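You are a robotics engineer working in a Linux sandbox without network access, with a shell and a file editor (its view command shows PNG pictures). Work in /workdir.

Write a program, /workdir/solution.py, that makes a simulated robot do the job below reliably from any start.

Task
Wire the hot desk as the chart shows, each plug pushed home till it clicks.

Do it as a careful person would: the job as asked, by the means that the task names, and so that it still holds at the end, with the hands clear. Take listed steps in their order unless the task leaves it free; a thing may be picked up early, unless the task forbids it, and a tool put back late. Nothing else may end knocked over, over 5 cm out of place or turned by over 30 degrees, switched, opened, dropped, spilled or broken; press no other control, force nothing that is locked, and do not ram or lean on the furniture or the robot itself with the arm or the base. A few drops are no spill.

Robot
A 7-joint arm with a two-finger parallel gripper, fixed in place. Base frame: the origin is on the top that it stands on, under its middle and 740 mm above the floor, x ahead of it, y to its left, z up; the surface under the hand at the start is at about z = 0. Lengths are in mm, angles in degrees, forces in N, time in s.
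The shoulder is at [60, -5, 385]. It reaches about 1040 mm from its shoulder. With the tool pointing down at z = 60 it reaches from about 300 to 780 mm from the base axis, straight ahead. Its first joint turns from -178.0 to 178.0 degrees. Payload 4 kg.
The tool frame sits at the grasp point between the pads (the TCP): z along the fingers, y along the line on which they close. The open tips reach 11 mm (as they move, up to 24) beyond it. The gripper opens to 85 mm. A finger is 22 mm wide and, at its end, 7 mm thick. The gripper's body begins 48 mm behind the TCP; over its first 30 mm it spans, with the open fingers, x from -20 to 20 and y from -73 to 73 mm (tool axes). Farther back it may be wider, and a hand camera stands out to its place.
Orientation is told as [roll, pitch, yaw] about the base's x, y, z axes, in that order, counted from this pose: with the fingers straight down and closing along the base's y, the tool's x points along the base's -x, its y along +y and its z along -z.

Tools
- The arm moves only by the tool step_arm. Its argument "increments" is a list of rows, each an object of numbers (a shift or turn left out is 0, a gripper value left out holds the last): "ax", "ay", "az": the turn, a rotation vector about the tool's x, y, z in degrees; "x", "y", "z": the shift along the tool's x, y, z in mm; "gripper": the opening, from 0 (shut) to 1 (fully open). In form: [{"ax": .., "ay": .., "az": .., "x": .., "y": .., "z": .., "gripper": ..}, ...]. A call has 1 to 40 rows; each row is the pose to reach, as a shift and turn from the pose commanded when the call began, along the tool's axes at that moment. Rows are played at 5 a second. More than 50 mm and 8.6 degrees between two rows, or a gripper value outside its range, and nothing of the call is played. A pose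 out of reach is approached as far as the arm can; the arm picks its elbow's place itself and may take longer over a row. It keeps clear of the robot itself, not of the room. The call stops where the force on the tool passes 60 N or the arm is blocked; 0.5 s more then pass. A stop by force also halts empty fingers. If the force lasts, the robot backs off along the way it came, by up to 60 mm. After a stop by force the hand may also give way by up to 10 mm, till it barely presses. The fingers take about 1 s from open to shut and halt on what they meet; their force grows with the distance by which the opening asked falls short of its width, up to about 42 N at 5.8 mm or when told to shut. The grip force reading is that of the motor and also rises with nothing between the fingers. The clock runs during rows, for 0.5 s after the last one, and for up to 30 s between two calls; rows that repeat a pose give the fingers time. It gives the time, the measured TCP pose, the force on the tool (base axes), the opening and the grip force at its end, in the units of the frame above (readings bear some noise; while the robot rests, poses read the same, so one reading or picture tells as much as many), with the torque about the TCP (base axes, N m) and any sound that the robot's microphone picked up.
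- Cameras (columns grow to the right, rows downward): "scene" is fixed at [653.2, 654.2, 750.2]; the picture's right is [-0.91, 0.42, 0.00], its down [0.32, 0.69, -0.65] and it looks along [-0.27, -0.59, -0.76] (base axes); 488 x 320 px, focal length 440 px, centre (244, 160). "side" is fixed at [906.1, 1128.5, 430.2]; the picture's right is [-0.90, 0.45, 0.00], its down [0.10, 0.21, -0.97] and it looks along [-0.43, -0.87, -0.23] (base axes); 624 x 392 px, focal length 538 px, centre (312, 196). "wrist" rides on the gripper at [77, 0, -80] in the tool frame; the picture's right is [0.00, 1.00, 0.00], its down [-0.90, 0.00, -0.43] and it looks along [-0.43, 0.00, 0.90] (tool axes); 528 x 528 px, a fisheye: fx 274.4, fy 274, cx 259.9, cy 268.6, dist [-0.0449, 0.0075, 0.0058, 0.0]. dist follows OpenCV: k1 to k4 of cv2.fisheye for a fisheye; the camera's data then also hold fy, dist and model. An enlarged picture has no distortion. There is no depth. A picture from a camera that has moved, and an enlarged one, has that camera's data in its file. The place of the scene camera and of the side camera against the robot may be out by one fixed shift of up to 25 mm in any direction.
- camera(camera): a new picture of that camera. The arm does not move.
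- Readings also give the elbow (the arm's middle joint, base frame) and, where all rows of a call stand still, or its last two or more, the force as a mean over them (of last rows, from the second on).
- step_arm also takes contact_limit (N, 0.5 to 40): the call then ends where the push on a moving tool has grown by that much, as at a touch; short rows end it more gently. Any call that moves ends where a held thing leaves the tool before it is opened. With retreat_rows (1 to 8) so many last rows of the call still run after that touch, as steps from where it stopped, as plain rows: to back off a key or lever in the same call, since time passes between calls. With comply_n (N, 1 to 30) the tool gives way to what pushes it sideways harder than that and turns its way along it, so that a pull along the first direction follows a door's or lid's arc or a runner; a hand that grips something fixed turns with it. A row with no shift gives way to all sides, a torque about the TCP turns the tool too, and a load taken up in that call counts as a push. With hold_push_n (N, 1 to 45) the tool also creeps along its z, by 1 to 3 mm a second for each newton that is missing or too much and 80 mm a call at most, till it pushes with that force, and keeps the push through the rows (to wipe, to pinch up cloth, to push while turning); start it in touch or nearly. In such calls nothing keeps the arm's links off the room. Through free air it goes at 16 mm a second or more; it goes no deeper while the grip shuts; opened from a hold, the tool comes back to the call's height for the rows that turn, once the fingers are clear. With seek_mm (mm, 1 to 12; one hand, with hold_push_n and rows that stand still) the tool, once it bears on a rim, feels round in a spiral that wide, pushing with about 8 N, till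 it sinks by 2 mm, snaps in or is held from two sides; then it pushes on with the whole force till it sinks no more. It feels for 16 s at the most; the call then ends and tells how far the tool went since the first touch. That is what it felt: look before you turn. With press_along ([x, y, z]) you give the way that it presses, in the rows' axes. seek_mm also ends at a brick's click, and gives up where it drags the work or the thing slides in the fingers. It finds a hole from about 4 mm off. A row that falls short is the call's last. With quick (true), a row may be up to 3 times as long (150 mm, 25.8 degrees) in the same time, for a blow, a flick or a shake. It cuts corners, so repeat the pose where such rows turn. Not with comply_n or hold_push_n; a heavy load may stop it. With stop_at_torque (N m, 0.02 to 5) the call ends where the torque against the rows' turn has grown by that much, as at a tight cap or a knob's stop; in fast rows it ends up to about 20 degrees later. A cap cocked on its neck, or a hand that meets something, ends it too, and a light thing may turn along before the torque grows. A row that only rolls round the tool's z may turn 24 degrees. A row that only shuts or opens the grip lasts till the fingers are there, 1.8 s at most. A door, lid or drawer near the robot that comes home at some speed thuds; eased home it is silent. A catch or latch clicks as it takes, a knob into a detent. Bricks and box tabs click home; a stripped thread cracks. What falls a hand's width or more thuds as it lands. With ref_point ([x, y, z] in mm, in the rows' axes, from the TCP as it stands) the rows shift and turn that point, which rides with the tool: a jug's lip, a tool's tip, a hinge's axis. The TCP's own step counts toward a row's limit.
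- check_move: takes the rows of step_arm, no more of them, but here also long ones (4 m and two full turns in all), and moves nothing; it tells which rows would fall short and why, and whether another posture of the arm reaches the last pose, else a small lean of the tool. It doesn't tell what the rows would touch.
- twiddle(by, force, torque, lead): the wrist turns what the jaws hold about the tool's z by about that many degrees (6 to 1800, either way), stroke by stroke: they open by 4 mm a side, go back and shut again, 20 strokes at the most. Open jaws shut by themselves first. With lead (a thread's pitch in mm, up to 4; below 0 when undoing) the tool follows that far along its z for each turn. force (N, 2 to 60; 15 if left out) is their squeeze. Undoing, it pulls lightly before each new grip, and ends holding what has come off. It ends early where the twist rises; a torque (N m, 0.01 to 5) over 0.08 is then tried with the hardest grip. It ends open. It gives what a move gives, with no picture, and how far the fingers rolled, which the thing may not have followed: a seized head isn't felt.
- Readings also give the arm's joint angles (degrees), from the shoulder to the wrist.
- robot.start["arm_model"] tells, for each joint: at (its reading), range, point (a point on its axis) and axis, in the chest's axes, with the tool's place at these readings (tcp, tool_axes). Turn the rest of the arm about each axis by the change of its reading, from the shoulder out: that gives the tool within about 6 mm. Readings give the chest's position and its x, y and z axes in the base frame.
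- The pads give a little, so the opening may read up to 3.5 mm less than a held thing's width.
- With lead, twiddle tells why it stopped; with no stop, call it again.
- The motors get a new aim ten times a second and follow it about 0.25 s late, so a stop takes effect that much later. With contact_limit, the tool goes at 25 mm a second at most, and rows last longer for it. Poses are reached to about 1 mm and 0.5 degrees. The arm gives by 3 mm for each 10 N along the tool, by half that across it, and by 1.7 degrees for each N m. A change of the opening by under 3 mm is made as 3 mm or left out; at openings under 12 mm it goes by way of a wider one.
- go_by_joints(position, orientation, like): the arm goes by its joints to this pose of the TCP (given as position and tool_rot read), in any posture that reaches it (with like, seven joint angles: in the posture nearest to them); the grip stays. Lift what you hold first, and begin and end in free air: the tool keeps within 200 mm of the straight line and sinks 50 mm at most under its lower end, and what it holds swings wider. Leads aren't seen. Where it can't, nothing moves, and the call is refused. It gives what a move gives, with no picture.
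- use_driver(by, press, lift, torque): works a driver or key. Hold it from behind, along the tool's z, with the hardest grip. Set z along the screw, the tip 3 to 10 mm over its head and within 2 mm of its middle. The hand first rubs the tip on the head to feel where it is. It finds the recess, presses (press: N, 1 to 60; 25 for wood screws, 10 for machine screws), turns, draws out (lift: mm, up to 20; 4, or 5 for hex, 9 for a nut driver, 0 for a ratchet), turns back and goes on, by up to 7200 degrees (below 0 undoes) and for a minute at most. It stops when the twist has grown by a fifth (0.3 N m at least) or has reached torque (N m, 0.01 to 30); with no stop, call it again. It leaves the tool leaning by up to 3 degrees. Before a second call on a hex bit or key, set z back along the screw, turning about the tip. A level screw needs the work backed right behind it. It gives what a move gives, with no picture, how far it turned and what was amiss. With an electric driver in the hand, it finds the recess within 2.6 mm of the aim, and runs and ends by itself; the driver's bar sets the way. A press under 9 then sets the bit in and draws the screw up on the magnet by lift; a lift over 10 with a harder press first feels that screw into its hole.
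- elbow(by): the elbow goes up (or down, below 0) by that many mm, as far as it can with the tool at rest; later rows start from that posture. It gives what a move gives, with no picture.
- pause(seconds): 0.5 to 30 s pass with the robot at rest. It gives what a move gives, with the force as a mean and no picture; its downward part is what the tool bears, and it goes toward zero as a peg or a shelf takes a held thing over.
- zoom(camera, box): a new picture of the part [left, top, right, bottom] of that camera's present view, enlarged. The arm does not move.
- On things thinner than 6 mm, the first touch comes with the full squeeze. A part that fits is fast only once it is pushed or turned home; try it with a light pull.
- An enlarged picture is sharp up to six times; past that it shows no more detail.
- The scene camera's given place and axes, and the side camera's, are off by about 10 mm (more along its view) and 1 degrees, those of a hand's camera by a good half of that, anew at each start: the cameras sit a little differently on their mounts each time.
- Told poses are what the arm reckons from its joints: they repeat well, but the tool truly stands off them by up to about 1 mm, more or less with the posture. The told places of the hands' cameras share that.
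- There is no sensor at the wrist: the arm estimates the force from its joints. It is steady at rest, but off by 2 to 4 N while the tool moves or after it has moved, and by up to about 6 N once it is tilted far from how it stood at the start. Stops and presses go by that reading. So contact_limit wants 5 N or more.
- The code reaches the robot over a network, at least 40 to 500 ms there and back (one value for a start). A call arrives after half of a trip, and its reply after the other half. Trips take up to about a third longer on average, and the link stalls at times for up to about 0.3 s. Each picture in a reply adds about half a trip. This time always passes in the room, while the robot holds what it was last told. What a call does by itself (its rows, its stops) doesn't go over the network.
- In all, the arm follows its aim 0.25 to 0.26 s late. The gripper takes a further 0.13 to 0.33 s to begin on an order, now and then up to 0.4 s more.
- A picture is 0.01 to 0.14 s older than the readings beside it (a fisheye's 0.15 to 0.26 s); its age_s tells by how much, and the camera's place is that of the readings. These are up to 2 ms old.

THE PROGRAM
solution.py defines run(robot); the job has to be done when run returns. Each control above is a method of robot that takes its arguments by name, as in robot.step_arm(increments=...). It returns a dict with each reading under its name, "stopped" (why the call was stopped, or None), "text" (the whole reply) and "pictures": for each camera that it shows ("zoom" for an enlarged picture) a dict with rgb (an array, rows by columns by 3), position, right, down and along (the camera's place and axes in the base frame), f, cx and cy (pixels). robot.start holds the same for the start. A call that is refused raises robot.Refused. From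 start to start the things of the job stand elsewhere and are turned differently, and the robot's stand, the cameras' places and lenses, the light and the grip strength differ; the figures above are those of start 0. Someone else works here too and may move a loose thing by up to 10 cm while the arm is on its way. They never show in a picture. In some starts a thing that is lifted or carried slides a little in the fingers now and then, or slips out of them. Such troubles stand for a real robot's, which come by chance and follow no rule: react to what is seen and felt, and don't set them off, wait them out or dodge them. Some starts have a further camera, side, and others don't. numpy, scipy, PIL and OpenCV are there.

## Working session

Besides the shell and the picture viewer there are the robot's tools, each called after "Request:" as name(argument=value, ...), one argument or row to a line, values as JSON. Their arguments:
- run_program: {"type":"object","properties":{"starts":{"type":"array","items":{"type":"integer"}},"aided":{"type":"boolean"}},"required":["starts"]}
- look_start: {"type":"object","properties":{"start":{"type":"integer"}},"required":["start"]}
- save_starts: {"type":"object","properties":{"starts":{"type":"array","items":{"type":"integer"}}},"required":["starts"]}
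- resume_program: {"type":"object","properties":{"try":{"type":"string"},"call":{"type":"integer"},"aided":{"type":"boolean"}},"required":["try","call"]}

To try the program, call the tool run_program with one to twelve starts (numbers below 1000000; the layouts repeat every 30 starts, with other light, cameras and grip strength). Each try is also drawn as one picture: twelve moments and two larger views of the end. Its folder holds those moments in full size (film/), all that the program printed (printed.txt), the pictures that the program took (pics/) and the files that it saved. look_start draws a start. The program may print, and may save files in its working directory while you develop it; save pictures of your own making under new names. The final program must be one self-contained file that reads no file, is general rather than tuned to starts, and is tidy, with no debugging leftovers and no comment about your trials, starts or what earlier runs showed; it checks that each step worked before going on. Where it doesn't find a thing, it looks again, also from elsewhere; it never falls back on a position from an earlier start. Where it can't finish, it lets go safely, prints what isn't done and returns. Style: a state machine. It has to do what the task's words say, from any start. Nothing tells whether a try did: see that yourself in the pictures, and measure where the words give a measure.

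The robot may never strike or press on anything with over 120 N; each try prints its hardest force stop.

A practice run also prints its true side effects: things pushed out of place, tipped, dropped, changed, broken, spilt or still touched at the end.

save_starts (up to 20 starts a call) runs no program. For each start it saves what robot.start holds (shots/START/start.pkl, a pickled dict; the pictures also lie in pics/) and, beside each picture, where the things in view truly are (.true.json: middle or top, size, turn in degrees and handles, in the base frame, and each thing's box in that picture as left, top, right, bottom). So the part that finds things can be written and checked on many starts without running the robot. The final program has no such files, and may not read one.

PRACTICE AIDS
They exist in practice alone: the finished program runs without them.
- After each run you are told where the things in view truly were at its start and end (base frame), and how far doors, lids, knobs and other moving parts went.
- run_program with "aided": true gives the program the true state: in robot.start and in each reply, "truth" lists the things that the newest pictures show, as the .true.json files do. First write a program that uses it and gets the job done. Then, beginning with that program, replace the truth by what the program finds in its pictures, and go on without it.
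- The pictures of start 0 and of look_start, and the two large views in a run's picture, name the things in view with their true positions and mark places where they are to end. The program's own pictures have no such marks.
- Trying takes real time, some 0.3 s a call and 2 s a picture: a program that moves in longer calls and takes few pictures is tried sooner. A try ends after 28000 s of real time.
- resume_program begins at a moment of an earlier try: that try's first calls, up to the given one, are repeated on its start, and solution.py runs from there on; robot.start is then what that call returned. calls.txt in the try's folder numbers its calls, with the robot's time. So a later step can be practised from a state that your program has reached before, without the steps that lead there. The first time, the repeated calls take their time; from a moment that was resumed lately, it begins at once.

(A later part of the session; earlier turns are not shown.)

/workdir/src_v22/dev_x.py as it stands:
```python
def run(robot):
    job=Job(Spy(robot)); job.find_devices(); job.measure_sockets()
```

```bash
cd /workdir && sed -n 265,310p src/g_job.py && cat src/e_plan.py src/dev_log.py src/dev_x.py
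```

```text
            raise Setback(f"the {plug.colour} plug cannot be taken as it lies")
        log('  plan', self.plan.goal[1:] if self.plan.goal else 'HOIST', self.row[:3, :3].T @ self.plan.grasp.tool[:3, 2])  # DEV
        return self.take

    def last_look(self):
        """Where the plug is, as seen with the fingers just before it."""
        arm, plug = self.arm, self.plug
        arm.rest()
        view = arm.zoom(plug.pose[:3, 3], 35)
        if plug.socket:
            found, share = fit_plug(self.views + [view], plug.colour, plug.pose,
                                    (2, 1, 1, 3, 5, 5), mouth=self.desk.sockets[plug.socket])
        else:
            narrow = upright_face(plug.pose)[1]
            spread = (3, 0.1, 3, 0.3, 3, 0.1) if narrow else (3, 3, 0.1, 0.3, 0.1, 3)
            found, share = fit_plug([view], plug.colour, plug.pose, spread)
        log('  last look', round(share, 2), (inverse(plug.pose) @ found)[:3, 3], turn_vector((inverse(plug.pose) @ found)[:3, :3]))  # DEV
        dump('last', [view], plug.colour, found)  # DEV
        if share < 0.45:
            raise Setback(f"the {plug.colour} plug has moved")
        return found

    def take(self):
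        """Bring the fingers round the plug, shut them and lift it."""
        arm, plug, grasp = self.arm, self.plug, self.plan.grasp
        arm.fingers(grasp.opening)
        arm.travel(self.plan.postures[:1])
        arm.follow(self.plan.postures)
        arm.settle(plug.approach(grasp.tool))
        found = shifted(plug.pose, -UP) if plug.kind is CORD else self.last_look()
        tool = shifted(grasp.tool, found[:3, 3] - plug.pose[:3, 3])
        plug.pose = found
        if not arm.move(tool, contact_limit=10):
            raise Setback(f"the fingers met something beside the {plug.colour} plug")
        if not plug.socket and 8 < abs(np.degrees(np.arcsin(plug.pose[2, 1]))) < 82: arm.rest(); dump('before', [arm.zoom(plug.pose[:3, 3], 36)], plug.colour, plug.pose)  # DEV
        arm.fingers(0)
        if not plug.socket and 8 < abs(np.degrees(np.arcsin(plug.pose[2, 1]))) < 82: arm.rest(); dump('after', [arm.zoom(plug.pose[:3, 3], 36)], plug.colour, plug.pose); log('  shut', _n[0], arm.opening)  # DEV
        least = 1.5 if plug.kind is CORD else plug.kind.body[2] - 1.5
        if plug.kind is CORD: log('  cord opening', arm.opening, tip_height(arm.pose))  # DEV
        if not least < arm.opening < np.hypot(*plug.kind.body[1:]) + 1:
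            log('  opening', arm.opening)  # DEV
            raise Setback(f"the fingers did not close on the {plug.colour} plug alone")
        hold, self.taken = held_pose(plug.pose, arm.pose), len(arm.sounds)
        if (plug.socket and self.plan.goal and self.plan.goal.socket == plug.socket
                and self.desk.rise(plug.pose, plug.socket) < plug.kind.nose[0] - 4):
            self.hold, self.end = hold, plug.pose
# ------------------------------------------------------------------ planning a pick and a carry

CORD_REACH = 330.0    # how far a plug may go from the socket that holds its other end
CARRY_HEIGHT = 125.0
RELEASE = 14.0        # how much wider the fingers go to let go
HOVER = 1.5           # the gap between a plug's tip and the socket before the push

# Where a plug is to go: the poses that will do, the socket (None for a place on the desk),
# and whether the plug is to stay there.
Goal = namedtuple("Goal", "poses socket final")
# A way to take a plug: the tool's pose, and the finger gap to come with.
Grasp = namedtuple("Grasp", "tool opening")
# One pick and carry: the postures lead from above the cords to just before the grasp.
# With no goal, the lead is to be hoisted and laid out anew.
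Plan = namedtuple("Plan", "grasp postures goal")


def rolled(T, angle):
    return T @ pose(axes=turn([angle, 0, 0]))


def grip_pose(angle, below):
    """The tool's pose in a plug's frame.

    The fingers slant forward by the angle from the -z axis, and their lower corner lies so far
    below the plug's axis.  The nose stays free, and the camera looks down on it.
    """
    c, s, _ = level(angle)
    axes = np.column_stack([(c, 0, s), (0, -1, 0), (s, 0, -c)])
    corner = np.array([10 - 2 * FINGER_HALF * c, 0, -below])
    return pose(corner - axes @ (-FINGER_HALF, 0, FINGER_TIP), axes)


def upright_face(T):
    """A plug's pose, rolled so that its uppermost face is z; and whether that is a narrow one."""
    quarter = max(range(4), key=lambda k: rolled(T, 90 * k)[2, 2])
    return rolled(T, 90 * quarter), quarter % 2 == 1


def lying_grasps(T, kind, space, any_way):
    """Ways to take a lying plug, best first; those for any way only serve to move it.

    The space is the free width on its left and right: up to any cord, and up to any thick thing.
    """
    face, narrow = upright_face(T)
    width, height = kind.body[:0:-1] if narrow else kind.body[1:]
    roll = np.degrees(np.arctan2(face[2, 1], face[2, 2]))
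    askew = roll - (np.clip(roll, -10, 10) if abs(roll) > 5 else 0)
    face = rolled(face, -askew)
    width = (width, height, 0) @ level(abs(askew))
    below = min(face[2, 3], height / 2 + 3) - 1.5
    deep = min(space[0]) > 10.5
    left, right = np.clip(np.array(space[0 if deep else 1]) - 8.5, 2.5, 7.0)
    ways = [(angle, 0, 0, 0) for angle in (55, 60, 48, 42, 35, 28)]
    if any_way:
        ways = sorted(product((5, 25, 42, 55), (0, 14, -14, 28, -28), (0, 12, -12, 24, -24), (0, 180)),
                      key=lambda way: way[0] / 60 + abs(way[1]) / 14 + abs(way[2]) / 10)
    for angle, swing, lean, flip in ways:
        opening = width + left + right + 26 * level(abs(swing))[1] + height * level(abs(lean))[1]
        aside = pose((0, (left - right) / 2, 0), turn([0, 0, swing + flip]) @ turn([lean, 0, 0]))
        tool = face @ aside @ grip_pose(angle, below)
        tips = place_in(tool, hand_balls(opening)[:, :3])[:, 2].min()
        least = 1.5 if deep or lean else 4.5
        yield Grasp(shifted(tool, max(0.0, least - tips) * UP), opening)


def standing_grasps(T, kind):
    """Ways to take a plug that stands in a socket."""
    for angle, quarter in product((60, 75, 90, 50), range(4)):
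        c, s, _ = level(angle)
        grip = pose((-1, 0, 0)) @ grip_pose(angle, FINGER_HALF * s + 6 * c)
        yield Grasp(rolled(T, 90 * quarter) @ grip, kind.body[1 + quarter % 2] + 16)


def held_pose(plug, tool):
    """The pose that a plug takes in the tool's frame once the fingers have squared it."""
    T = inverse(tool) @ plug
    axes = T[:3, :3]
    across = max((sign * axes[:, k] for sign in (-1, 1) for k in (1, 2)), key=lambda v: v[1])
    axis = np.cross(across, (0, 1, 0))
    return pose(T[:3, 3] * (1, 0, 1), Rotation.from_rotvec(
        axis / max(np.linalg.norm(axis), 1e-9) * np.arccos(min(across[1], 1))).as_matrix() @ axes)


def carry_ways(start, end, closing, detours):
    """Runs of plug poses from start to end, each with a penalty.

    The plug swings round the vertical on its way to a detour, and tips over before or after.
    The closing axis of the fingers is given in the plug's frame.
    """
    short = wrap(bearing(end[:3, :3] @ closing) - bearing(start[:3, :3] @ closing))
    for swing, penalty in ((short, 0), (short - np.copysign(360, short), 6)):
        tipping = turn_vector((turn([0, 0, swing]) @ start[:3, :3]).T @ end[:3, :3])
        tips = (0.3, 0.6, 0.0) if abs(swing) < 150 else (0.0, 0.3)
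        for out, tip, height in product(detours, tips, (end[2, 3], end[2, 3] + 70)):
            def key(place, z, swung, tipped):
                return np.array([*place[:2], z, swung, tipped])

            a, b = start[:3, 3], end[:3, 3]
            keys = [key(a, a[2], 0, 0), key(a, max(a[2], height - 30), 0, 0.8 * tip),
                    key(b + out, height, 1, tip), key(b, b[2], 1, 1)]
            units = np.array([35, 35, 35, 12 / max(abs(swing), 1), 12 / max(np.linalg.norm(tipping), 1)])
            steps = np.vstack([np.linspace(p, q, 2 + int(np.abs((q - p) / units).max()))[1:]
                               for p, q in zip(keys, keys[1:])])
            yield penalty, [pose(k[:3], turn([0, 0, k[3] * swing]) @ start[:3, :3] @ turn(k[4] * tipping))
                            for k in steps]


def plan_carry(room, lead_in, hold, opening, end, anchor, joints=None):
    """The postures for taking a held plug from the last tool pose of lead_in to above its end.

    There the fingers need room for this opening.
    Returns (cost, postures of lead_in, postures of the carry), or None.
    """
    to_tool = inverse(hold)
    to_socket = end[2, 0] < -0.95
    detours = [-out * room.row[:3, 1] for out in ((130, 60, 210) if to_socket else (0, 60))]
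    start = lead_in[-1] @ hold
    above = pose((*end[:2, 3], CARRY_HEIGHT if to_socket else end[2, 3] + 50), end[:3, :3])
    descent = [T @ to_tool for T in between(above, end, 30, 10)]
    seated = shifted(descent[-1], -15 * UP)
    if to_socket and (room.hand_clearance(seated, opening, False) < -6 or body_height(seated) < 14):
        return None
    if (room.hand_clearance(descent, opening, False).min() < 1
            or joint_path(descent, room)[1] is None or joint_path(lead_in, room, joints)[1] is None):
        return None
    best = None
    for penalty, plugs in carry_ways(start, above, hold[1, :3], detours):
        if best and best[0] < 0.6 * len(plugs) + penalty:
            break
        if anchor is not None:
            taut = np.linalg.norm([T[:3, 3] - anchor for T in [start] + plugs], axis=1)
            if taut.max() > max(CORD_REACH, taut[0] + 10):
                continue
        tools = [T @ to_tool for T in plugs]
        free = room.hand_clearance(tools, 16.0)
        if np.any(free < np.minimum(6 + 5 * np.arange(len(tools)), 18)):
            continue
        cost, path = joint_path(lead_in + tools + descent, room, joints)
        if path is not None and (best is None or cost + penalty < best[0]):
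            best = (cost + penalty, path[:len(lead_in)], path[len(lead_in):-len(descent)])
    return best



import pickle, time
np.set_printoptions(precision=2, suppress=True, linewidth=200)
_n = [0]
def dump(tag, views, colour, *poses):
    _n[0] += 1
    pickle.dump((tag, [v.__dict__ for v in views], colour, poses), open(f'd{_n[0]:03d}_{tag}.pkl', 'wb'))
_out = open('log.txt', 'w')
_calls = [0]
def log(*a):
    print(f'[{time.process_time():.0f} c{_calls[0]}]', *a, file=_out, flush=True)
_print = print
def print(*a, **k):
    if 'file' in k: return _print(*a, **k)
    _print(*a, **k); _print(f'!! c{_calls[0]}', *a, file=_out, flush=True)
_truth = [[]]
class Spy:
    def __init__(s, robot): s._r = robot; s.start = robot.start; s.Refused = robot.Refused
    def __getattr__(s, name):
        def call(**k):
            _calls[0] += 1
            r = getattr(s._r, name)(**k)
            if name == 'zoom': _truth[0] = r.get('truth') or []
            if r.get('heard') and 'snap' not in str(r['heard']): log('   heard', r['heard'], name)
            if r.get('stopped') and (name != 'step_arm' or not ('contact_limit' in k or 'seek_mm' in k) or '60' in str(r['stopped'])): log('   stopped', name, str(r['stopped'])[:110], r.get('force'))
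            return r
        return call
def true_hold(T, colour):
    k = kind_of(colour); c = place_in(T, ((k.nose[0] - 10) / 2, 0, 0))
    ts = [t for t in _truth[0] if t['name'] == colour + ' plug']
    if not ts: return ''
    t = min(ts, key=lambda t: np.linalg.norm(c - t['centre']))
    return f"TRUE {((np.array(t['centre']) - c) @ T[:3, :3]).round(1)} tilt {t['tilt']} exp {np.degrees(np.arccos(-T[2, 0])):.0f}"
import traceback
def trace(e):
    if not isinstance(e, Setback): log(''.join(traceback.format_exception(e))[-900:])
def plain(p): return dict(p.__dict__, kind=None)
def snapshot(job, state):
    log('>', state.__name__)
    if state.__name__ in ('survey', 'verify') and job.desk:
        d = job.desk
        arm = {k: v for k, v in job.arm.__dict__.items() if k not in ('robot', 'room', 'wide')}
        pickle.dump((state.__name__, job.row, job.picks, job.heeded, d.tries, [plain(p) for p in d.home.values()], [plain(p) for p in d.standing.values()], arm, job.arm.wide.__dict__), open(f's{_calls[0]}.pkl', 'wb'))
RESUME = None
def tweak(job): pass
def run(robot):
    if not RESUME:
        return Job(Spy(robot)).run()
    name, row, picks, heeded, tries, home, standing, a, wide = pickle.load(open(RESUME, 'rb'))
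    _calls[0] = int(RESUME.split('/s')[-1][:-4])
    spy = Spy(robot)
    w = View.__new__(View); w.__dict__.update(wide)
    class Stub: start = {'pictures': {'wrist': dict(rgb=w.rgb, right=[1, 0, 0], down=[0, 1, 0], along=[0, 0, 1], position=[0, 0, 0], f=1, cx=0, cy=0)}, 'position': [0, 0, 0], 'tool_rot': [0, 0, 0], 'joint angles': [0] * 7, 'gripper_width': 0, 'force': [0, 0, 0], 'stopped': None}
    job = Job(Stub); job.arm.__dict__.update(a); job.arm.wide = w; job.arm.robot = spy
    job.row, job.picks, job.heeded = row, picks, heeded
    job.room.furnish(row); job.desk = Desk(job.room, row); job.desk.tries = tries
    for p in home: job.desk.fill(p['socket'], p['colour'], p['pose'])
    for p in standing: job.desk.standing[p['socket']] = Plug(p['colour'], p['pose'], p['socket'])
    job.find_devices = getattr(job, name)
    tweak(job)
    job.run()
def snapshot(job, state): log(">", state.__name__)
_film = []
def film(job):
    r = job.arm.robot._r; ims = []
    for cam in ('scene', 'side'):
        if cam in r.start['pictures']:
            v = View(r.start['pictures'][cam]); c = place_in(job.row, (380, -50, 130))
            h = v.focal[0] * 270 / np.linalg.norm(c - v.eye); s = np.array(v.rgb.shape[1::-1])
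            h = min(h, s[1] / 2 - 2); m = np.clip(v.pixels(c), h + 1, s - h - 1)
            ims.append(cv2.resize(r.zoom(camera=cam, box=[*map(float, m - h), *map(float, m + h)])['pictures']['zoom']['rgb'], (450, 450)))
    cv2.imwrite(f'f{len(_film):02d}_c{_calls[0]}.png', np.vstack(ims)[..., ::-1]); _film.append(1)
def run(robot):
    job = Job(Spy(robot)); on = [0]
    go, move = job.arm.go, job.arm.move
    def g(*a, **k):
        r = go(*a, **k)
        if on[0]: film(job)
        if on[0] and len(job.desk.home): on[0] += 1
        if on[0] > 3: raise SystemExit
        return r
    def m(*a, **k):
        r = move(*a, **k)
        if on[0] and job.desk.home: film(job)
        return r
    job.arm.go, job.arm.move = g, m
    park = job.park
    def p():
        on[0] = 1; film(job); return park()
    job.park = p
    try: job.run()
    except SystemExit: pass
```

```bash
cd /workdir && cat src/d_plugs.py; cat lg.sh; ls runs
```

```text
# ------------------------------------------------------------------ finding the plugs
# A plug's frame sits in the middle of its body: x towards the tip, y across, z through it.

# The mix of red, green and blue that rises most from the surroundings to each colour.
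CONTRAST = {"blue": (-1.0, 0.0, 1.0), "yellow": (1.0, 0.0, -1.2),
            "white": (0.33, 0.34, 0.33), "black": (-0.33, -0.34, -0.33)}
HEADINGS = np.arange(0, 360, 7.5)
SPAN = np.arange(-55.0, 55.1, 0.5)
BODY, NOSE, BOOT = range(3)


def likeness_maps(rgb, per_mm, valid):
    """For each colour of lead, how much each pixel of a plan view of the desk is like it."""
    shade = np.log(cv2.GaussianBlur(rgb, (0, 0), 0.5 * per_mm) + 5)
    shade = shade - np.median(shade[valid], axis=0)
    tint = shade[..., 0] - shade[..., 2]
    plain = valid & (np.abs(tint) < 0.25)
    grey = shade.mean(axis=2)
    step = max(1, round(3 * per_mm))
    ground = ndimage.median_filter(np.where(plain, grey, 0)[::step, ::step], 15, mode="reflect")
    grey = grey - cv2.resize(ground, grey.shape[::-1], interpolation=cv2.INTER_LINEAR)

    def ramp(value, low, high):
        return (np.clip((value - low) / (high - low), 0, 1) * valid).astype(np.float32)

    colourless = 1 - ramp(np.abs(tint), 0.25, 0.5)
    return {"blue": ramp(-tint, 0.3, 0.8), "yellow": ramp(tint, 0.4, 1.0),
            "white": ramp(grey, 0.06, 0.24) * colourless,
            "black": ramp(-grey, 0.4, 0.8) * colourless}


@lru_cache(maxsize=None)
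def plug_filters(kind):
    """For each heading, two filters (1 mm pixels): for a plug's body and for what is round it."""
    x, y = np.meshgrid(np.arange(-32, 33), np.arange(-32, 33))
    c, s = np.cos(np.radians(HEADINGS))[:, None], np.sin(np.radians(HEADINGS))[:, None]
    along, across = c * x.ravel() + s * y.ravel(), np.abs(c * y.ravel() - s * x.ravel())
    end, side = kind.body[0] / 2, kind.body[1] / 2

    def zone(back, front, inner, outer):
        depth = np.min([along - back, front - along, across - inner, outer - across], axis=0)
        weights = np.clip(0.5 + depth, 0, 1)
        return (weights / weights.sum(axis=1, keepdims=True)).astype(np.float32).T

    boot, ahead = zone(-end - 15, -end - 1, -1, 2), zone(end + 3, end + 15, -1, side)
    flanks = zone(-end, end, side + 2, side + 5) + zone(-end - 14, -end - 3, 6, side + 3)
    return zone(-end + 1, end - 1, -1, side - 0.7), 0.3 * (boot - flanks - ahead)


def spot_plugs(likeness, kind):
    """Plug-shaped patches in a 1 mm likeness map: (score, column, row, heading), best first."""
    solid = (cv2.blur(likeness, (9, 9)) > 0.6) & (cv2.blur(likeness, (45, 45)) < 0.5)
    spots = 2 * np.argwhere(solid[::2, ::2])[:4000]
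    patches = sliding_window_view(np.pad(likeness, 32), (65, 65))[tuple(spots.T)]
    body, around = (patches.reshape(len(spots), 65 * 65) @ bank for bank in plug_filters(kind))
    scores = 0.7 * body + around
    found = []
    for i in np.argsort(-scores.max(axis=1)):
        (y, x), k = spots[i], scores[i].argmax()
        if scores[i, k] > 0.6 and all(np.hypot(x - X, y - Y) > 18 for _, X, Y, _ in found):
            found.append((scores[i, k], x, y, HEADINGS[k]))
    return found


def spot_cord(likeness):
    """Straight stretches of cord in a 1 mm likeness map: (score, column, row, heading)."""
    x, y = np.meshgrid(np.arange(-20, 21), np.arange(-20, 21))
    headings, scores = HEADINGS[:len(HEADINGS) // 2], []
    for c, s, _ in map(level, headings):
        along, across = np.abs(c * x + s * y), np.abs(c * y - s * x)
        core, flanks = (along < 15) & (across < 1.6), (along < 15) & (np.abs(across - 9) < 4)
        scores.append(cv2.filter2D(likeness, -1, core / core.sum() - 2 * flanks / flanks.sum()))
    best = np.max(scores, axis=0)
    peaks = np.argwhere((best == ndimage.maximum_filter(best, 21)) & (best > 0.5))
    return [(best[y, x], x, y, headings[np.argmax([score[y, x] for score in scores])])
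            for y, x in peaks]


def clutter_round(maps, colour, column, row, heading):
    """How much of the room that the fingers need round a plug is taken by other leads."""
    width = kind_of(colour).body[1]
    spots = lattice(pose((column, row, 0), turn([0, 0, heading])),
                    np.arange(-14.0, 15), np.arange(-width / 2 - 12, width / 2 + 13))
    others = np.max([likeness for name, likeness in maps.items() if name != colour], axis=0)
    return ndimage.map_coordinates(others, [spots[..., 1], spots[..., 0]], order=1).mean()


def free_widths(maps, kind):
    """The free width left and right of a plug: up to any cord, and up to any thick thing.

    The maps cover SPAN by SPAN, in the plug's frame.  Black close beside it is its shadow.
    """
    step = SPAN[1] - SPAN[0]
    side = kind.body[1] / 2
    maps = {**maps, "black": maps["black"] * (np.abs(SPAN) > side + 5)[:, None]}

    def opened(mm):
        disc = cv2.getStructuringElement(cv2.MORPH_ELLIPSE, (int(mm / step) | 1,) * 2)
        return np.max([cv2.morphologyEx(m, cv2.MORPH_OPEN, disc) for m in maps.values()], axis=0) > 0.6

    def widths(taken, back, front):
        beside = taken[:, (SPAN > back) & (SPAN < front)].any(axis=1)
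        return [(sign * SPAN[beside & (sign * SPAN > side + 2)] - side).min(initial=20.0)
                for sign in (1, -1)]

    return widths(opened(2.5), -11, 4), widths(opened(8), -18, 9)


@lru_cache(maxsize=None)
def plug_parts(kind):
    """The body, the nose and the boot, each as balls (middles, radius) whose hull it is."""
    (length, width, thickness), r = kind.body, kind.rounding
    end = length / 2

    def block(xs, y, z):
        return np.array(list(product(xs, (-y, y), (-z, z))))

    def ring(x, radius):
        return [(x, *radius * level(angle)[:2]) for angle in range(0, 360, 15)]

    body = block((r - end, end - r), width / 2 - r, thickness / 2 - r), r
    tip, y, z = end + kind.nose[0], kind.nose[1] / 2, kind.nose[2] / 2
    if y == z:
        nose = np.array(ring(end, y) + ring(tip - kind.chamfer, y))
    else:
        inset = kind.chamfer / 2
        nose = np.vstack([block((end, tip - kind.chamfer), y, z), block((tip,), y - inset, z - inset)])
    boot = np.array(ring(-end, BOOT_RADII[0]) + ring(-end - BOOT_LENGTH, BOOT_RADII[1]))
    return body, (nose, 0.0), (boot, 0.0)


def outline(view, T, kind):
    """Short stretches of a plug's outline: their middles, normals, radii and parts."""
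    parts = plug_parts(kind)
    scale = view.focal[0] / np.linalg.norm(T[:3, 3] - view.eye)
    pixels = [view.pixels(place_in(T, points)).astype(np.float32) for points, _ in parts]
    hulls = [cv2.convexHull(uv, returnPoints=False)[:, 0] for uv in pixels]
    end = kind.body[0] / 2
    from_front = place_in(inverse(T), view.eye)[0] > end
    covers = {BODY: (NOSE, BOOT) if from_front else (BOOT,), NOSE: (BODY,), BOOT: (BODY,)}
    stretches = []

    def add(part, point, normal):
        radius = parts[part][1]
        spot = tuple(map(float, view.pixels(place_in(T, point)) + radius * scale * normal))
        if all(cv2.pointPolygonTest(pixels[k][hulls[k]], spot, True) < -(parts[k][1] + 0.9) * scale
               for k in covers[part]):
            stretches.append((*point, *normal, radius, part))

    for part, ((points, _), uv, hull) in enumerate(zip(parts, pixels, hulls)):
        sides = uv[np.roll(hull, -1)] - uv[hull]
        normals = unit(sides)[:, ::-1] * [1, -1]
        for k, (a, b) in enumerate(zip(points[hull], points[np.roll(hull, -1)])):
            count = int(np.linalg.norm(sides[k]) / scale / 2.6)
            for t in (np.arange(count) + 0.5) / max(count, 1):
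                if part == NOSE and from_front and a[0] == b[0] == end:
                    stretches.append((*a + t * (b - a), *-normals[k], 0.0, BODY))
                elif part != BOOT or a[0] != b[0]:
                    add(part, a + t * (b - a), normals[k])
            if part == BODY and normals[k] @ normals[k - 1] < 0.85:
                for t in (0.1, 0.5, 0.9):
                    add(part, a, unit(t * normals[k] + (1 - t) * normals[k - 1]))
    stretches = np.array(stretches)
    return stretches[:, :3], stretches[:, 3:5], stretches[:, 5], stretches[:, 6].astype(int)


def outline_pixels(view, T, points, normals, radii):
    """Where stretches of the outline show, and the picture's scale there in pixels per mm."""
    points = place_in(T, points)
    scale = view.focal[0] / ((points - view.eye) @ view.pose[:3, 2])
    return view.pixels(points) + (radii * scale)[:, None] * normals, scale


def find_edges(view, contrast, middles, normals, scale, parts, reach):
    """The likeliest edge across each stretch: how far out it lies (mm), and how strong it is.

    With no contrast given, the plug may be lighter or darker than what is behind it.
    """
    step = 0.1
    out = np.arange(-reach - 0.8, reach + 0.85, step)
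    aside = np.linspace(-0.8, 0.8, 7)
    tangents = normals[:, ::-1] * [1, -1]
    offsets = (out[None, :, None, None] * normals[:, None, None]
               + aside[None, None, :, None] * tangents[:, None, None])
    uv = (middles[:, None, None] + scale[:, None, None, None] * offsets - 0.5).astype(np.float32)
    uv = uv.reshape(len(middles), -1, 2)
    rgb = cv2.remap(view.rgb.astype(np.float32), uv[..., 0], uv[..., 1], cv2.INTER_LINEAR,
                    borderMode=cv2.BORDER_REPLICATE)
    rgb = rgb.reshape(len(middles), len(out), len(aside), 3).mean(axis=2)
    slope = -ndimage.gaussian_filter1d(rgb, 2.0, axis=1, order=1) / step
    either = np.abs(slope.mean(axis=2))
    slope = either if contrast is None else np.where(parts[:, None] == NOSE, either, slope @ contrast)
    peak = (slope >= np.roll(slope, 1, axis=1)) & (slope > np.roll(slope, -1, axis=1))
    merit = slope * (peak & (np.abs(out) <= reach)) * np.exp(-0.7 * (out / reach) ** 2)
    index = np.clip(merit.argmax(axis=1), 1, len(out) - 2)
    a, b, c = (slope[np.arange(len(index)), index + k] for k in (-1, 0, 1))
    fine = np.clip(0.5 * (a - c) / np.minimum(a - 2 * b + c, -1e-6), -1, 1)
    strength = np.where(merit.max(axis=1) > 0, b, 0) / (rgb.mean(axis=(1, 2)) + 10)
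    return out[index] + step * fine, np.clip((strength - 0.06) / 0.2, 0, 1)


def resting(T, kind):
    """A plug's pose, let down until it touches the desk."""
    lowest = min(place_in(T, points)[:, 2].min() - radius for points, radius in plug_parts(kind))
    return shifted(T, -lowest * UP)


def fit_plug(views, colour, guess, spread, reach=3.0, mouth=None, on_desk=False):
    """Fit a plug's outline to the edges in pictures: its pose, and the share that fits.

    The spread tells how far the guess may be out, along and about the plug's axes.  The
    pictures may be out by a percent in scale, and all but the last by a small shift.
    A plug in a socket turns about the socket's mouth, and what lies under that is hidden.
    """
    kind = kind_of(colour)
    floor = -np.inf if mouth is None else mouth[2]
    pivot = pose((0 if mouth is None else place_in(inverse(guess), mouth)[0], 0, 0))
    prior = np.diag(1 / np.square([*spread, 1.0, *[0.3] * (2 * len(views) - 2)]))
    x = np.zeros(len(prior))
    contrast = None if guess[2, 3] > 20 and colour in ("white", "black") else CONTRAST[colour]

    def moved(x):
        T = guess @ pivot @ pose(x[:3], turn(x[3:6])) @ inverse(pivot)
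        return resting(T, kind) if on_desk else T

    def shown(x, T, k, stretches):
        points, normals, radii = stretches
        middles, scale = outline_pixels(views[k], T, points * (1 + x[6] / 100), normals, radii)
        return middles + scale[:, None] * np.r_[x, 0, 0][7 + 2 * k:9 + 2 * k], scale

    def misses(x):
        T, result = moved(x), []
        for k, (stretches, found, _) in enumerate(edges):
            middles, scale = shown(x, T, k, stretches)
            result.append(((found - middles) * stretches[1]).sum(axis=1) / scale)
        return np.concatenate(result)

    for width in (reach, reach, reach / 2, 1.0, 0.7, 0.5):
        T, edges = moved(x), []
        for k, view in enumerate(views):
            stretches = outline(view, T, kind)
            above = place_in(T, stretches[0])[:, 2] > floor
            points, normals, radii, parts = (values[above] for values in stretches)
            middles, scale = shown(x, T, k, (points, normals, radii))
            out, weight = find_edges(view, contrast, middles, normals, scale, parts, width)
            weight = weight * view.shows(place_in(T, points), 8) * np.where(parts == BOOT, 0.5, 1)
            edges.append(((points, normals, radii), middles + (out * scale)[:, None] * normals, weight))
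        weights, blur = np.concatenate([edge[-1] for edge in edges]), width / 5
        for _ in range(4):
            miss = misses(x)
            slopes = np.array([(misses(x + d) - miss) / 0.05 for d in 0.05 * np.eye(len(x))]).T
            trust = weights / (1 + (miss / blur) ** 2) / blur ** 2
            x = x - np.linalg.solve(slopes.T * trust @ slopes + prior,
                                    slopes.T * trust @ miss + prior @ x)
    return moved(x), float(np.mean((np.abs(misses(x)) < 0.3) & (weights > 0.15)))


def best_fit(fits, tolerance):
    """The first of the fits that is about as good as the best."""
    best = max(share for _, share in fits)
    return next(fit for fit in fits if fit[1] >= best - tolerance)


def fit_lying(views, colour, guess):
    """Fit a plug on or near the desk; it may be rolled, and its cord may tilt it or lift it."""
    kind, spread = kind_of(colour), (3, 3, 4, 15, 10, 5)
    guesses = [resting(guess @ pose((along, 0, 0), turn([roll, 0, 0])), kind)
               for roll in (0, 30, -30, 60, -60, 90) for along in (0, -7)]
    guesses += [shifted(guess @ pose(axes=turn([0, 25, 0])), up * UP) for up in (6, 14)]
    T, share = best_fit([fit_plug(views, colour, T, spread, 4.0) for T in guesses], 0.03)
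    over_desk = T[2, 3] - resting(T, kind)[2, 3]
    rests = fit_plug(views, colour, T, spread, 3.0, on_desk=True)
    return rests if over_desk < 2 else best_fit([rests, (T, share)], 0.03)


def fit_standing(views, colour, guess, mouth, leans):
    """Fit a plug in a socket; it may have risen, and may lean by about one of these angles."""
    upright = frame(mouth, -UP, guess[:3, 2])
    height = np.linalg.norm(guess[:3, 3] - mouth)
    tilts = {(0, *tilt) for lean in leans for tilt in ((lean, 0), (0, lean))}
    guesses = [upright @ pose(axes=turn(tilt)) @ pose((-height - up, 0, 0))
               for tilt in sorted(tilts, key=np.linalg.norm) for up in (0, 3, 6)]
    spread = (3, 0.6, 0.4, 30 if PORTS[CHART[colour][0]].kind == "barrel" else 4, 3, 3)
    return best_fit([fit_plug(views, colour, T, spread, 2.5, mouth) for T in guesses], 0.06)


def held_rolls(kind, hold, opening):
    """How a held plug may have rolled to keep the fingers so far apart: (angle, its spread)."""
    width, thickness = kind.body[1:]
    corner = bearing((width, thickness))
    slack = np.degrees(np.arccos(min(1, opening / np.hypot(width, thickness))))
    states = [(angle, 0.5) for angle, size in ((0, width), (90, thickness))
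              if abs(opening - size) < 0.9]
    states += [(angle, 6) for angle in (corner - slack, corner + slack) if 5 < angle < 85]
    rolls = {(wrap(bearing(hold[1, 1:3]) - sign * angle - half).round(3), spread)
             for angle, spread in states for sign in (1, -1) for half in (0, 180)}
    rolls = sorted(rolls, key=lambda roll: abs(roll[0]))
    return [roll for roll in rolls if abs(roll[0]) < abs(rolls[0][0]) + 40]


def fit_held(view, colour, hold, opening):
    """How far a held plug has slid along and rolled about its axis, and the share that fits."""
    expected = view.hand @ hold
    fits = []
    for roll, spread in held_rolls(kind_of(colour), hold, opening) or [(0, 0.5)]:
        for slid in sorted(range(-18, 19, 3), key=abs):
            guess = expected @ pose((slid, 0, 0), turn([roll, 0, 0]))
            T, share = fit_plug([view], colour, guess, (3, 0.6, 0.6, spread, 4, 3), 2.0)
            change = inverse(expected) @ T
            fits.append(((change[0, 3], bearing(change[1:3, 1])), share))
    (slid, roll), share = best_fit(fits, 0.12)
    return slid, roll, share


#!/bin/bash
grep -v -E 'spot|\] >|\] cal|\] row|last look' /workdir/runs/$1/log.txt | grep -v -E "${3:-XXX}" | sed -E 's/^\[[0-9]+ (c[0-9]+)\] +/\1 /; s/:? it sank and bears again.*/ ok/; s/  +/ /g; s/\[ /[/g; s/ \]/]/g; s/\[\[20.0, 20.0\], \[20.0, 20.0\]\]//; s/([0-9]\.[0-9])[0-9]+/\1/g; s/\. / /g; s/ None$//; s/ tilt.*//' | cut -c1-${2:-130}
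003_start0
004_start0
005_start0
006_start0
007_start0
008_start0
009_start0
010_start0
011_start12
011_start21
012_start0
012_start21
013_start0
013_start21
014_start21
015_start21
016_start0
016_start21
017_start0
017_start21
017_start3
018_start21
019_start1
019_start12
019_start2
019_start3
019_start4
019_start5
019_start6
019_start8
020_start1
020_start12
020_start5
020_start6
021_start1
021_start12
021_start21
021_start8
022_start21
023_start104
023_start105
023_start106
023_start107
023_start109
023_start110
024_start120
024_start122
024_start123
024_start124
024_start125
024_start126
024_start127
024_start131
026_start122
027_start121
027_start122
028_start150
028_start153
028_start156
028_start158
028_start159
028_start160
028_start161
028_start162
028_start163
028_start164
028_start165
028_start166
029_start158
030_start158
```

```bash
cd /workdir && X='seen|spot|eased|> |last look|hold 1[0-9.]+ 0.[5-9][0-9]* -?0.[0-9] -?[01] |shut|follow|light|push |parked'; for s in 163 161 164 166; do echo "== $s"; ./lg.sh 028_start$s 150 "$X"; done
```

```text
== 163
c59 drift [0.9 0.3 0.3] looks 8 n 44 9 miss 0.0 0.1 row [741.8 197.3 0.6] -135.1
c76 inspect yellow 0.9 [544.9 -60.3 6.0] 7 [-0.1 1.5] 
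c76 plan ('panel PHONE', False) [0.5 0.0 -0.8]
c115 inspect yellow panel PHONE 1.0 [350.2 -0.2 57.5] 108 [-88.6 -0.4] 
c115 plan ('phone LINE', True) [0.4 0.0 -0.8]
c130 hold 13.2 0.8 -1.3 0 
c138 firm 8.1
c153 no plan direct_plan yellow [258 -74.] -158
c163 inspect yellow 0.9 [258.2 -75.1 6.7] -157 [-4.5 0.4] [[20.0, 5.5], [20.0, 20.0]]
c163 plan ('panel PHONE', True) [-0.3 -0.1 -0.9]
c178 stopped step_arm stopped in row 1: the force on the tool passed its limit at 200 N (the readings are from after the stop); the [0.7, 1.6, -2.5]
c178 opening 0.0
!! c178 take: the fingers did not close on the yellow plug alone
c187 no plan direct_plan yellow [244 -74.] -165
c199 inspect yellow 0.9 [244.0 -74.3 6.1] -162 [-0.6 1.4] [[20.0, 5.5], [20.0, 20.0]]
c199 plan (None, False) [-0.0 -0.0 -1.]
c234 inspect yellow 0.9 [293.3 -97.7 6.2] -155 [-1.5 1.0] 
c234 plan ('panel PHONE', True) [-0.5 -0.2 -0.7]
c289 no plan direct_plan black [162 -48.] -142
c301 inspect white 0.8 [27.0 -93.7 4.4] 179 [-0.2 -0.2] 
c316 hold 16.0 0.8 1.0 0 
c330 firm 4.7
c371 inspect white 0.9 [265.1 -97.7 5.4] -35 [-4.1 3.2] 
c371 plan ('dock USB', True) [0.5 -0.3 -0.7]
c423 no plan direct_plan black [174 -38.] 53
c435 inspect black 0.9 [491.2 -111.4 6.7] -54 [-7 1.3] 
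c435 plan ('panel POWER', True) [0.3 -0.5 -0.7]
c475 no plan direct_plan black [152 -68.] -142
c485 inspect black 0.9 [150.2 -67.6 5.7] -145 [-1.6 0.5] 
c485 plan (None, False) [-0.0 -0.0 -1.]
c523 inspect black 0.9 [48.1 -104.4 5.5] -143 [-0.5 -0.0] 
c523 plan ('dock POWER', True) [-0.5 -0.4 -0.6]
c578 inspect blue 0.9 [-59.7 -112.2 6.1] 165 [-1.1 -0.9] 
c578 plan ('dock DATA', True) [-0.7 0.2 -0.5]
c632 inspect blue 0.9 [329.1 -190.0 6.1] -72 [-0.7 1.0] 
c632 plan ('panel DATA', True) [0.2 -0.7 -0.5]
!! c686 All plugs are home.
== 161
c53 drift [0.6 0.9 0.5] looks 7 n 41 9 miss 0.0 0.1 row [707.8 232.5 0.3] -135.0
c58 no plan direct_plan yellow [606 -58.] 15
c72 inspect yellow 0.9 [607.6 -57.5 6.3] 15 [-0.2 0.9] 
c72 plan (None, False) [0.6 0.5 -0.5]
c89 hold 14.7 0.7 3.0 0 
c111 inspect yellow 0.9 [561.3 -110.0 6.4] -10 [-0.5 1.2] 
c111 plan ('panel PHONE', False) [0.8 -0.1 -0.5]
c147 inspect yellow panel PHONE 1.0 [349.9 0.4 58.6] -78 [-88.8 0.2] 
c147 plan ('phone LINE', True) [0.5 -0.0 -0.8]
c170 firm 4.7
c171 seek 5.0 [-1.3 1.4] ok
c181 withdraw off [-3.4 -0.8 -2.8] None [0.7 -0.4 -1.6]
c200 inspect yellow 0.9 [256.9 -155 7.3] -140 [-0.5 89.3] [[20.0, 5.5], [20.0, 20.0]]
c200 plan ('panel PHONE', True) [-0.6 -0.5 -0.5]
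c215 hold 19.5 0.9 5.8 -38 
!! c215 carry: no free way for the yellow plug
c236 inspect yellow 0.9 [275.5 -186.3 8.4] -132 [-11.3 0.0] 
c236 plan ('panel PHONE', True) [-0.4 -0.5 -0.7]
c284 inspect black 0.9 [113.0 -76.9 5.8] -179 [-0.6 0.3] 
c284 plan ('dock POWER', True) [-0.6 -0.0 -0.7]
c324 no plan direct_plan black [374 -46.] 0
c324 no plan detour_plan black [374 -46.] 0
c329 drag touch black 11.6 [0.6 -1.2 1.5]
c330 stopped step_arm stopped in row 12: the force on the tool passed its limit at 60 N (the readings are from after the stop); the [-2.0, -0.1, 0.2]
c330 dragged 11.8 [-2 -0.1 0.2] stopped in row 12: the force on the tool passed its limit at 60 N (the readings are from after the stop); the commande
c338 no plan direct_plan black [378 -76.] -15
c350 inspect black 0.9 [376.2 -74.8 5.8] -16 [-0.5 0.8] 
c350 plan (None, False) [0.0 -0.0 -1.]
c386 inspect black 0.9 [341.5 -123.2 5.8] -38 [-0.8 0.1] [[20.0, 16.5], [20.0, 20.0]]
c386 plan ('panel POWER', True) [0.6 -0.4 -0.5]
c439 inspect blue 0.9 [-80.6 -127.0 6.4] 176 [-1.1 -0.0] 
c439 plan ('dock DATA', True) [-0.8 0.0 -0.5]
c494 inspect blue 0.9 [335.3 -169.8 6.4] -54 [-0.8 1.] 
c494 plan ('panel DATA', True) [0.4 -0.6 -0.5]
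c544 inspect white 0.9 [509.8 -180.4 4.9] 11 [0.3 -1.9] 
c544 plan ('dock USB', True) [0.8 0.1 -0.5]
c572 firm 4.9
c596 inspect white 0.8 [102.4 -218.2 4.7] -76 [-0.0 0.0] 
c621 firm 5.1
!! c646 All plugs are home.
== 164
c50 drift [-0.8 -0.4 0.3] looks 7 n 40 9 miss 0.0 0.1 row [285.1 384.6 0.2] 0.0
c70 inspect yellow 0.9 [496.5 -133.4 6.3] -1 [-0.1 0.4] 
c70 plan ('panel SPARE', False) [0.8 -0.0 -0.5]
c112 inspect yellow panel SPARE 1.0 [400.3 0.4 57.9] -113 [-88.9 -0.4] 
c112 plan ('phone LINE', True) [0.4 -0.0 -0.8]
c127 stopped step_arm stopped in row 2: the force on the tool passed its limit at 60 N (the readings are from after the stop); the c [-2.5, 0.4, 7.5]
!! c128 take: the yellow plug does not come up
c141 inspect yellow panel SPARE 0.2 [400.2 -0.1 58.2] -142 [-89.6 -0.2] 
!! c141 inspect: the yellow plug does not show clearly
c166 inspect yellow 0.8 [109 -109.4 7.3] -154 [-0.2 89.3] 
c166 plan ('panel SPARE', False) [-0.5 -0.2 -0.8]
!! c184 carry: no free way for the yellow plug
c217 inspect yellow 0.9 [119.5 -149.4 7.3] -150 [-0.0 89.3] 
c217 plan ('panel SPARE', False) [-0.4 -0.2 -0.8]
!! c238 carry: no free way for the yellow plug
c274 inspect yellow 0.9 [160.7 -148.9 7.3] -149 [-0.1 89.7] 
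c274 plan ('panel PHONE', False) [-0.4 -0.2 -0.8]
c306 firm 7.4
c312 withdraw off [-2.3 4.7 0.3] None [2.5 -2.2 -0.2]
c319 inspect yellow panel PHONE 1.0 [350.7 -0.0 57.8] 164 [-87.7 2.1] 
c319 plan HOIST [-0.0 0.5 -0.8]
c369 inspect yellow 0.9 [332.6 -72.2 9.5] 66 [-9.2 80.7] [[20.0, 2.5], [20.0, 20.0]]
c369 plan ('panel SPARE', False) [0.2 0.6 -0.7]
c390 hold 13.3 0.6 6.8 1 
c413 inspect yellow panel SPARE 0.8 [397.9 -0.5 59.5] 18 [-84.1 -5.5] 
c413 plan ('phone LINE', True) [0.7 0.0 -0.7]
c439 firm 8.1
c462 inspect yellow 0.9 [455.8 -120.2 6.6] 99 [-0.6 2.0] 
c462 plan ('panel PHONE', True) [-0.0 0.5 -0.8]
c515 inspect black 0.9 [535.6 -86.4 6.0] 0 [-0.9 -0.6] 
c515 plan ('panel POWER', True) [0.8 -0.0 -0.5]
c549 withdraw off [-0.7 0.3 -4.7] None [1.9 -0.4 -2.6]
c569 inspect black 0.8 [66.1 -81.4 5.9] -166 [0.2 -1.5] 
c569 plan ('dock POWER', True) [-0.6 -0.1 -0.7]
c620 inspect white 0.9 [462.9 -177.7 5.0] 11 [-0.1 2.0] 
c620 plan ('dock USB', True) [0.8 0.1 -0.5]
c651 firm 4.5
c685 inspect white 0.9 [140.2 -255.1 7.8] -98 [-0.2 89.7] 
c685 plan (None, False) [-0.0 -0.0 -1.]
c702 hold 9.9 0.6 -0.0 0 
c733 inspect white 0.9 [106.3 -232.2 7.8] -121 [-0.2 -89.7] 
c733 plan (None, False) [-0.0 -0.0 -1.]
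c748 hold 9.9 0.6 0.3 0 
c780 inspect white 0.9 [61.3 -215.9 7.8] -135 [-0.2 -89.7] 
c780 plan (None, False) [-0.0 -0.0 -1.]
c798 hold 9.9 0.6 0.2 0 
c829 inspect white 0.9 [15.6 -184.1 7.8] -153 [-0.2 -89.4] 
c829 plan (None, False) [-0.0 -0.0 -1.]
c844 hold 9.9 0.6 0.4 0 
c873 inspect white 0.9 [-21.8 -147.4 7.8] -165 [-0.2 -89.4] 
c873 plan (None, False) [-0.0 -0.0 -1.]
c886 hold 9.9 0.6 -0.1 0 
c915 inspect white 0.8 [-48.9 -101.2 7.8] -176 [-0.0 -89.5] 
c935 hold 9.9 0.7 -4.0 1 
!! c935 carry: no free way for the white plug
c968 inspect white dock USB 0.9 [165.3 -0 45.7] -21 [-89.8 0.1] 
c968 plan HOIST [0.0 0.5 -0.8]
c979 heard pop step_arm
!! c1022 The black plug has come loose from panel POWER.
c1045 inspect black panel POWER 1.0 [251.0 -0.0 54.8] 148 [-87.1 -2.4] 
c1045 plan ('panel POWER', True) [-0.0 0.5 -0.8]
c1067 withdraw off [-0.0 -2.2 -4.0] None [-0.4 -0.4 -2.3]
c1084 inspect white 0.8 [388.1 -138.0 7.9] -39 [-0.1 87.7] 
c1084 plan ('dock USB', True) [0.6 -0.5 -0.5]
c1102 hold 9.9 0.5 0.2 0 
c1113 hold 9.9 0.6 0.4 0 
c1116 firm 4.3
c1151 inspect white 0.9 [104.1 -111.1 8.0] 137 [-0.5 -43.6] 
c1171 hold 18.9 0.7 0.1 -34 
!! c1171 carry: no free way for the white plug
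c1200 inspect white 0.9 [-5.3 -129.2 8.3] 175 [-0.4 -57.6] 
c1223 hold 9.9 0.6 0.1 1 
c1234 hold 9.9 0.4 -0.3 0 
c1250 no plan direct_plan blue [80 -42.] 165
c1262 inspect blue 0.9 [414.1 -262.1 6.3] -38 [-0.1 0.5] 
c1262 plan ('panel DATA', True) [0.6 -0.5 -0.5]
c1302 no plan direct_plan blue [68 -48.] 172
c1302 no plan detour_plan blue [68 -48.] 172
c1311 drag touch blue 12.8 [1.4 1.7 1.5]
c1312 dragged 6.3 [-0.7 2.7 -0.1]
c1325 drag touch blue 13.1 [0.8 1.5 1.7]
c1326 dragged 6.4 [0.4 0.8 -2.2]
c1340 drag touch blue 13.0 [-0.8 1.9 0.9]
c1341 dragged 10.1 [0.3 3 -1.6]
c1362 inspect blue 0.9 [69.9 -107.4 6.4] -161 [-0.7 -0.3] 
c1362 plan ('dock DATA', True) [-0.7 -0.2 -0.5]
!! c1417 The blue plug has come loose from dock DATA.
c1437 inspect blue dock DATA 1.0 [120.4 0.4 46.9] -112 [-88.8 -0.4] 
c1437 plan ('dock DATA', True) [-0.0 0.4 -0.8]
!! c1473 All plugs are home.
== 166
c56 drift [-0.8 0.2 0.2] looks 7 n 40 9 miss 0.0 0.2 row [671.7 198.0 0.3] -134.9
c73 inspect yellow 0.9 [233.1 -198.7 6.8] -143 [-3.2 -1.1] 
c73 plan ('panel DATA', False) [-0.6 -0.4 -0.6]
c107 inspect yellow panel DATA 1.0 [300.6 0.0 58.3] 173 [-89.8 -0.1] 
c107 plan ('panel PHONE', True) [0.5 0 -0.8]
c155 inspect yellow 1.0 [638.1 -106.8 6.1] -28 [0.0 0.2] 
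c155 plan ('panel DATA', False) [0.5 -0.3 -0.7]
c194 inspect yellow panel DATA 1.0 [300.1 -0.0 58.2] 4 [-89.5 0.4] 
c194 plan ('phone LINE', True) [0.2 0 -0.9]
c246 inspect black 0.9 [50 -62.2 5.7] -179 [-0.2 -0.2] 
c246 plan ('panel POWER', True) [-0.4 -0.0 -0.8]
c290 no plan direct_plan black [492 -52.] 0
c290 no plan detour_plan black [492 -52.] 0
c294 inspect black panel POWER 1.0 [250.2 0.7 52.5] -89 [-87.8 0.0] 
c294 plan HOIST [0 0.4 -0.8]
c307 heard pop step_arm
c362 inspect white 0.8 [31.6 -135.4 4.6] 176 [-0.0 0.2] 
c392 firm 5.0
c429 inspect white 0.9 [265.3 -102.2 5.2] -36 [-3.1 -0.1] 
c429 plan ('dock USB', True) [0.5 -0.4 -0.7]
c493 inspect black 0.9 [193.2 -99.1 5.9] 174 [-0.7 -1.9] [[19.5, 20.0], [20.0, 20.0]]
c493 plan ('panel POWER', True) [-0.4 0.0 -0.8]
c544 astray black
c548 inspect black panel POWER 1.0 [250.6 -0.0 52.0] 19 [-89.5 0.4] 
c548 plan HOIST [0.0 0.5 -0.8]
c559 heard pop step_arm
c611 inspect blue 0.9 [488.5 -230.6 6.3] 11 [-0.1 1.9] 
c611 plan ('panel DATA', True) [0.8 0.1 -0.5]
c665 inspect blue 0.9 [136.4 -218.5 6.3] -106 [-1.2 0.1] 
c665 plan ('dock DATA', True) [-0.2 -0.7 -0.5]
c716 inspect black 0.9 [364.1 -233.1 5.7] 10 [-0.6 -0.2] 
c716 plan ('panel POWER', True) [0.8 0.1 -0.5]
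c756 no plan direct_plan black [122 -46.] -165
c756 no plan detour_plan black [122 -46.] -165
c766 drag touch black 14.0 [0.8 -0.9 2.6]
c767 dragged 2.1 [0.2 0 1.6]
c786 no plan direct_plan black [132 -50.] -143
c798 inspect black 0.6 [135.4 -50.9 9.2] -150 [13.4 -28.9] [[20.0, 5.5], [20.0, 20.0]]
c798 plan (None, False) [-0.1 0.5 -0.7]
!! c807 take: the black plug has moved
c837 drag touch black 16.3 [0 0.4 1.4]
c838 stopped step_arm stopped in row 12: the force on the tool passed its limit at 60 N (the readings are from after the stop); the [-0.8, -0.8, 0.6]
c838 dragged 11.5 [-0.8 -0.8 0.6] stopped in row 12: the force on the tool passed its limit at 60 N (the readings are from after the stop); the comman
c857 inspect black 0.9 [118.9 -85.7 7.3] -110 [-1.4 44.2] [[20.0, 8.0], [20.0, 20.0]]
c857 plan (None, False) [0.1 -0.1 -0.9]
c874 opening 0.0
!! c874 take: the fingers did not close on the black plug alone
c876 withdraw off [-2.7 -1.6 -5.1] None [-0.1 0.3 0.4]
c893 inspect black 0.8 [121.3 -85.8 7.4] -110 [-1.8 -50.4] 
c893 plan (None, False) [0.1 -0.1 -0.9]
c914 hold 12.7 0.8 -2.7 0 
c945 inspect black 0.9 [98.7 -152.4 7.8] -166 [5.4 -29.0] 
c945 plan ('dock POWER', True) [-0.8 -0.1 -0.4]
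!! c1003 All plugs are home.
```

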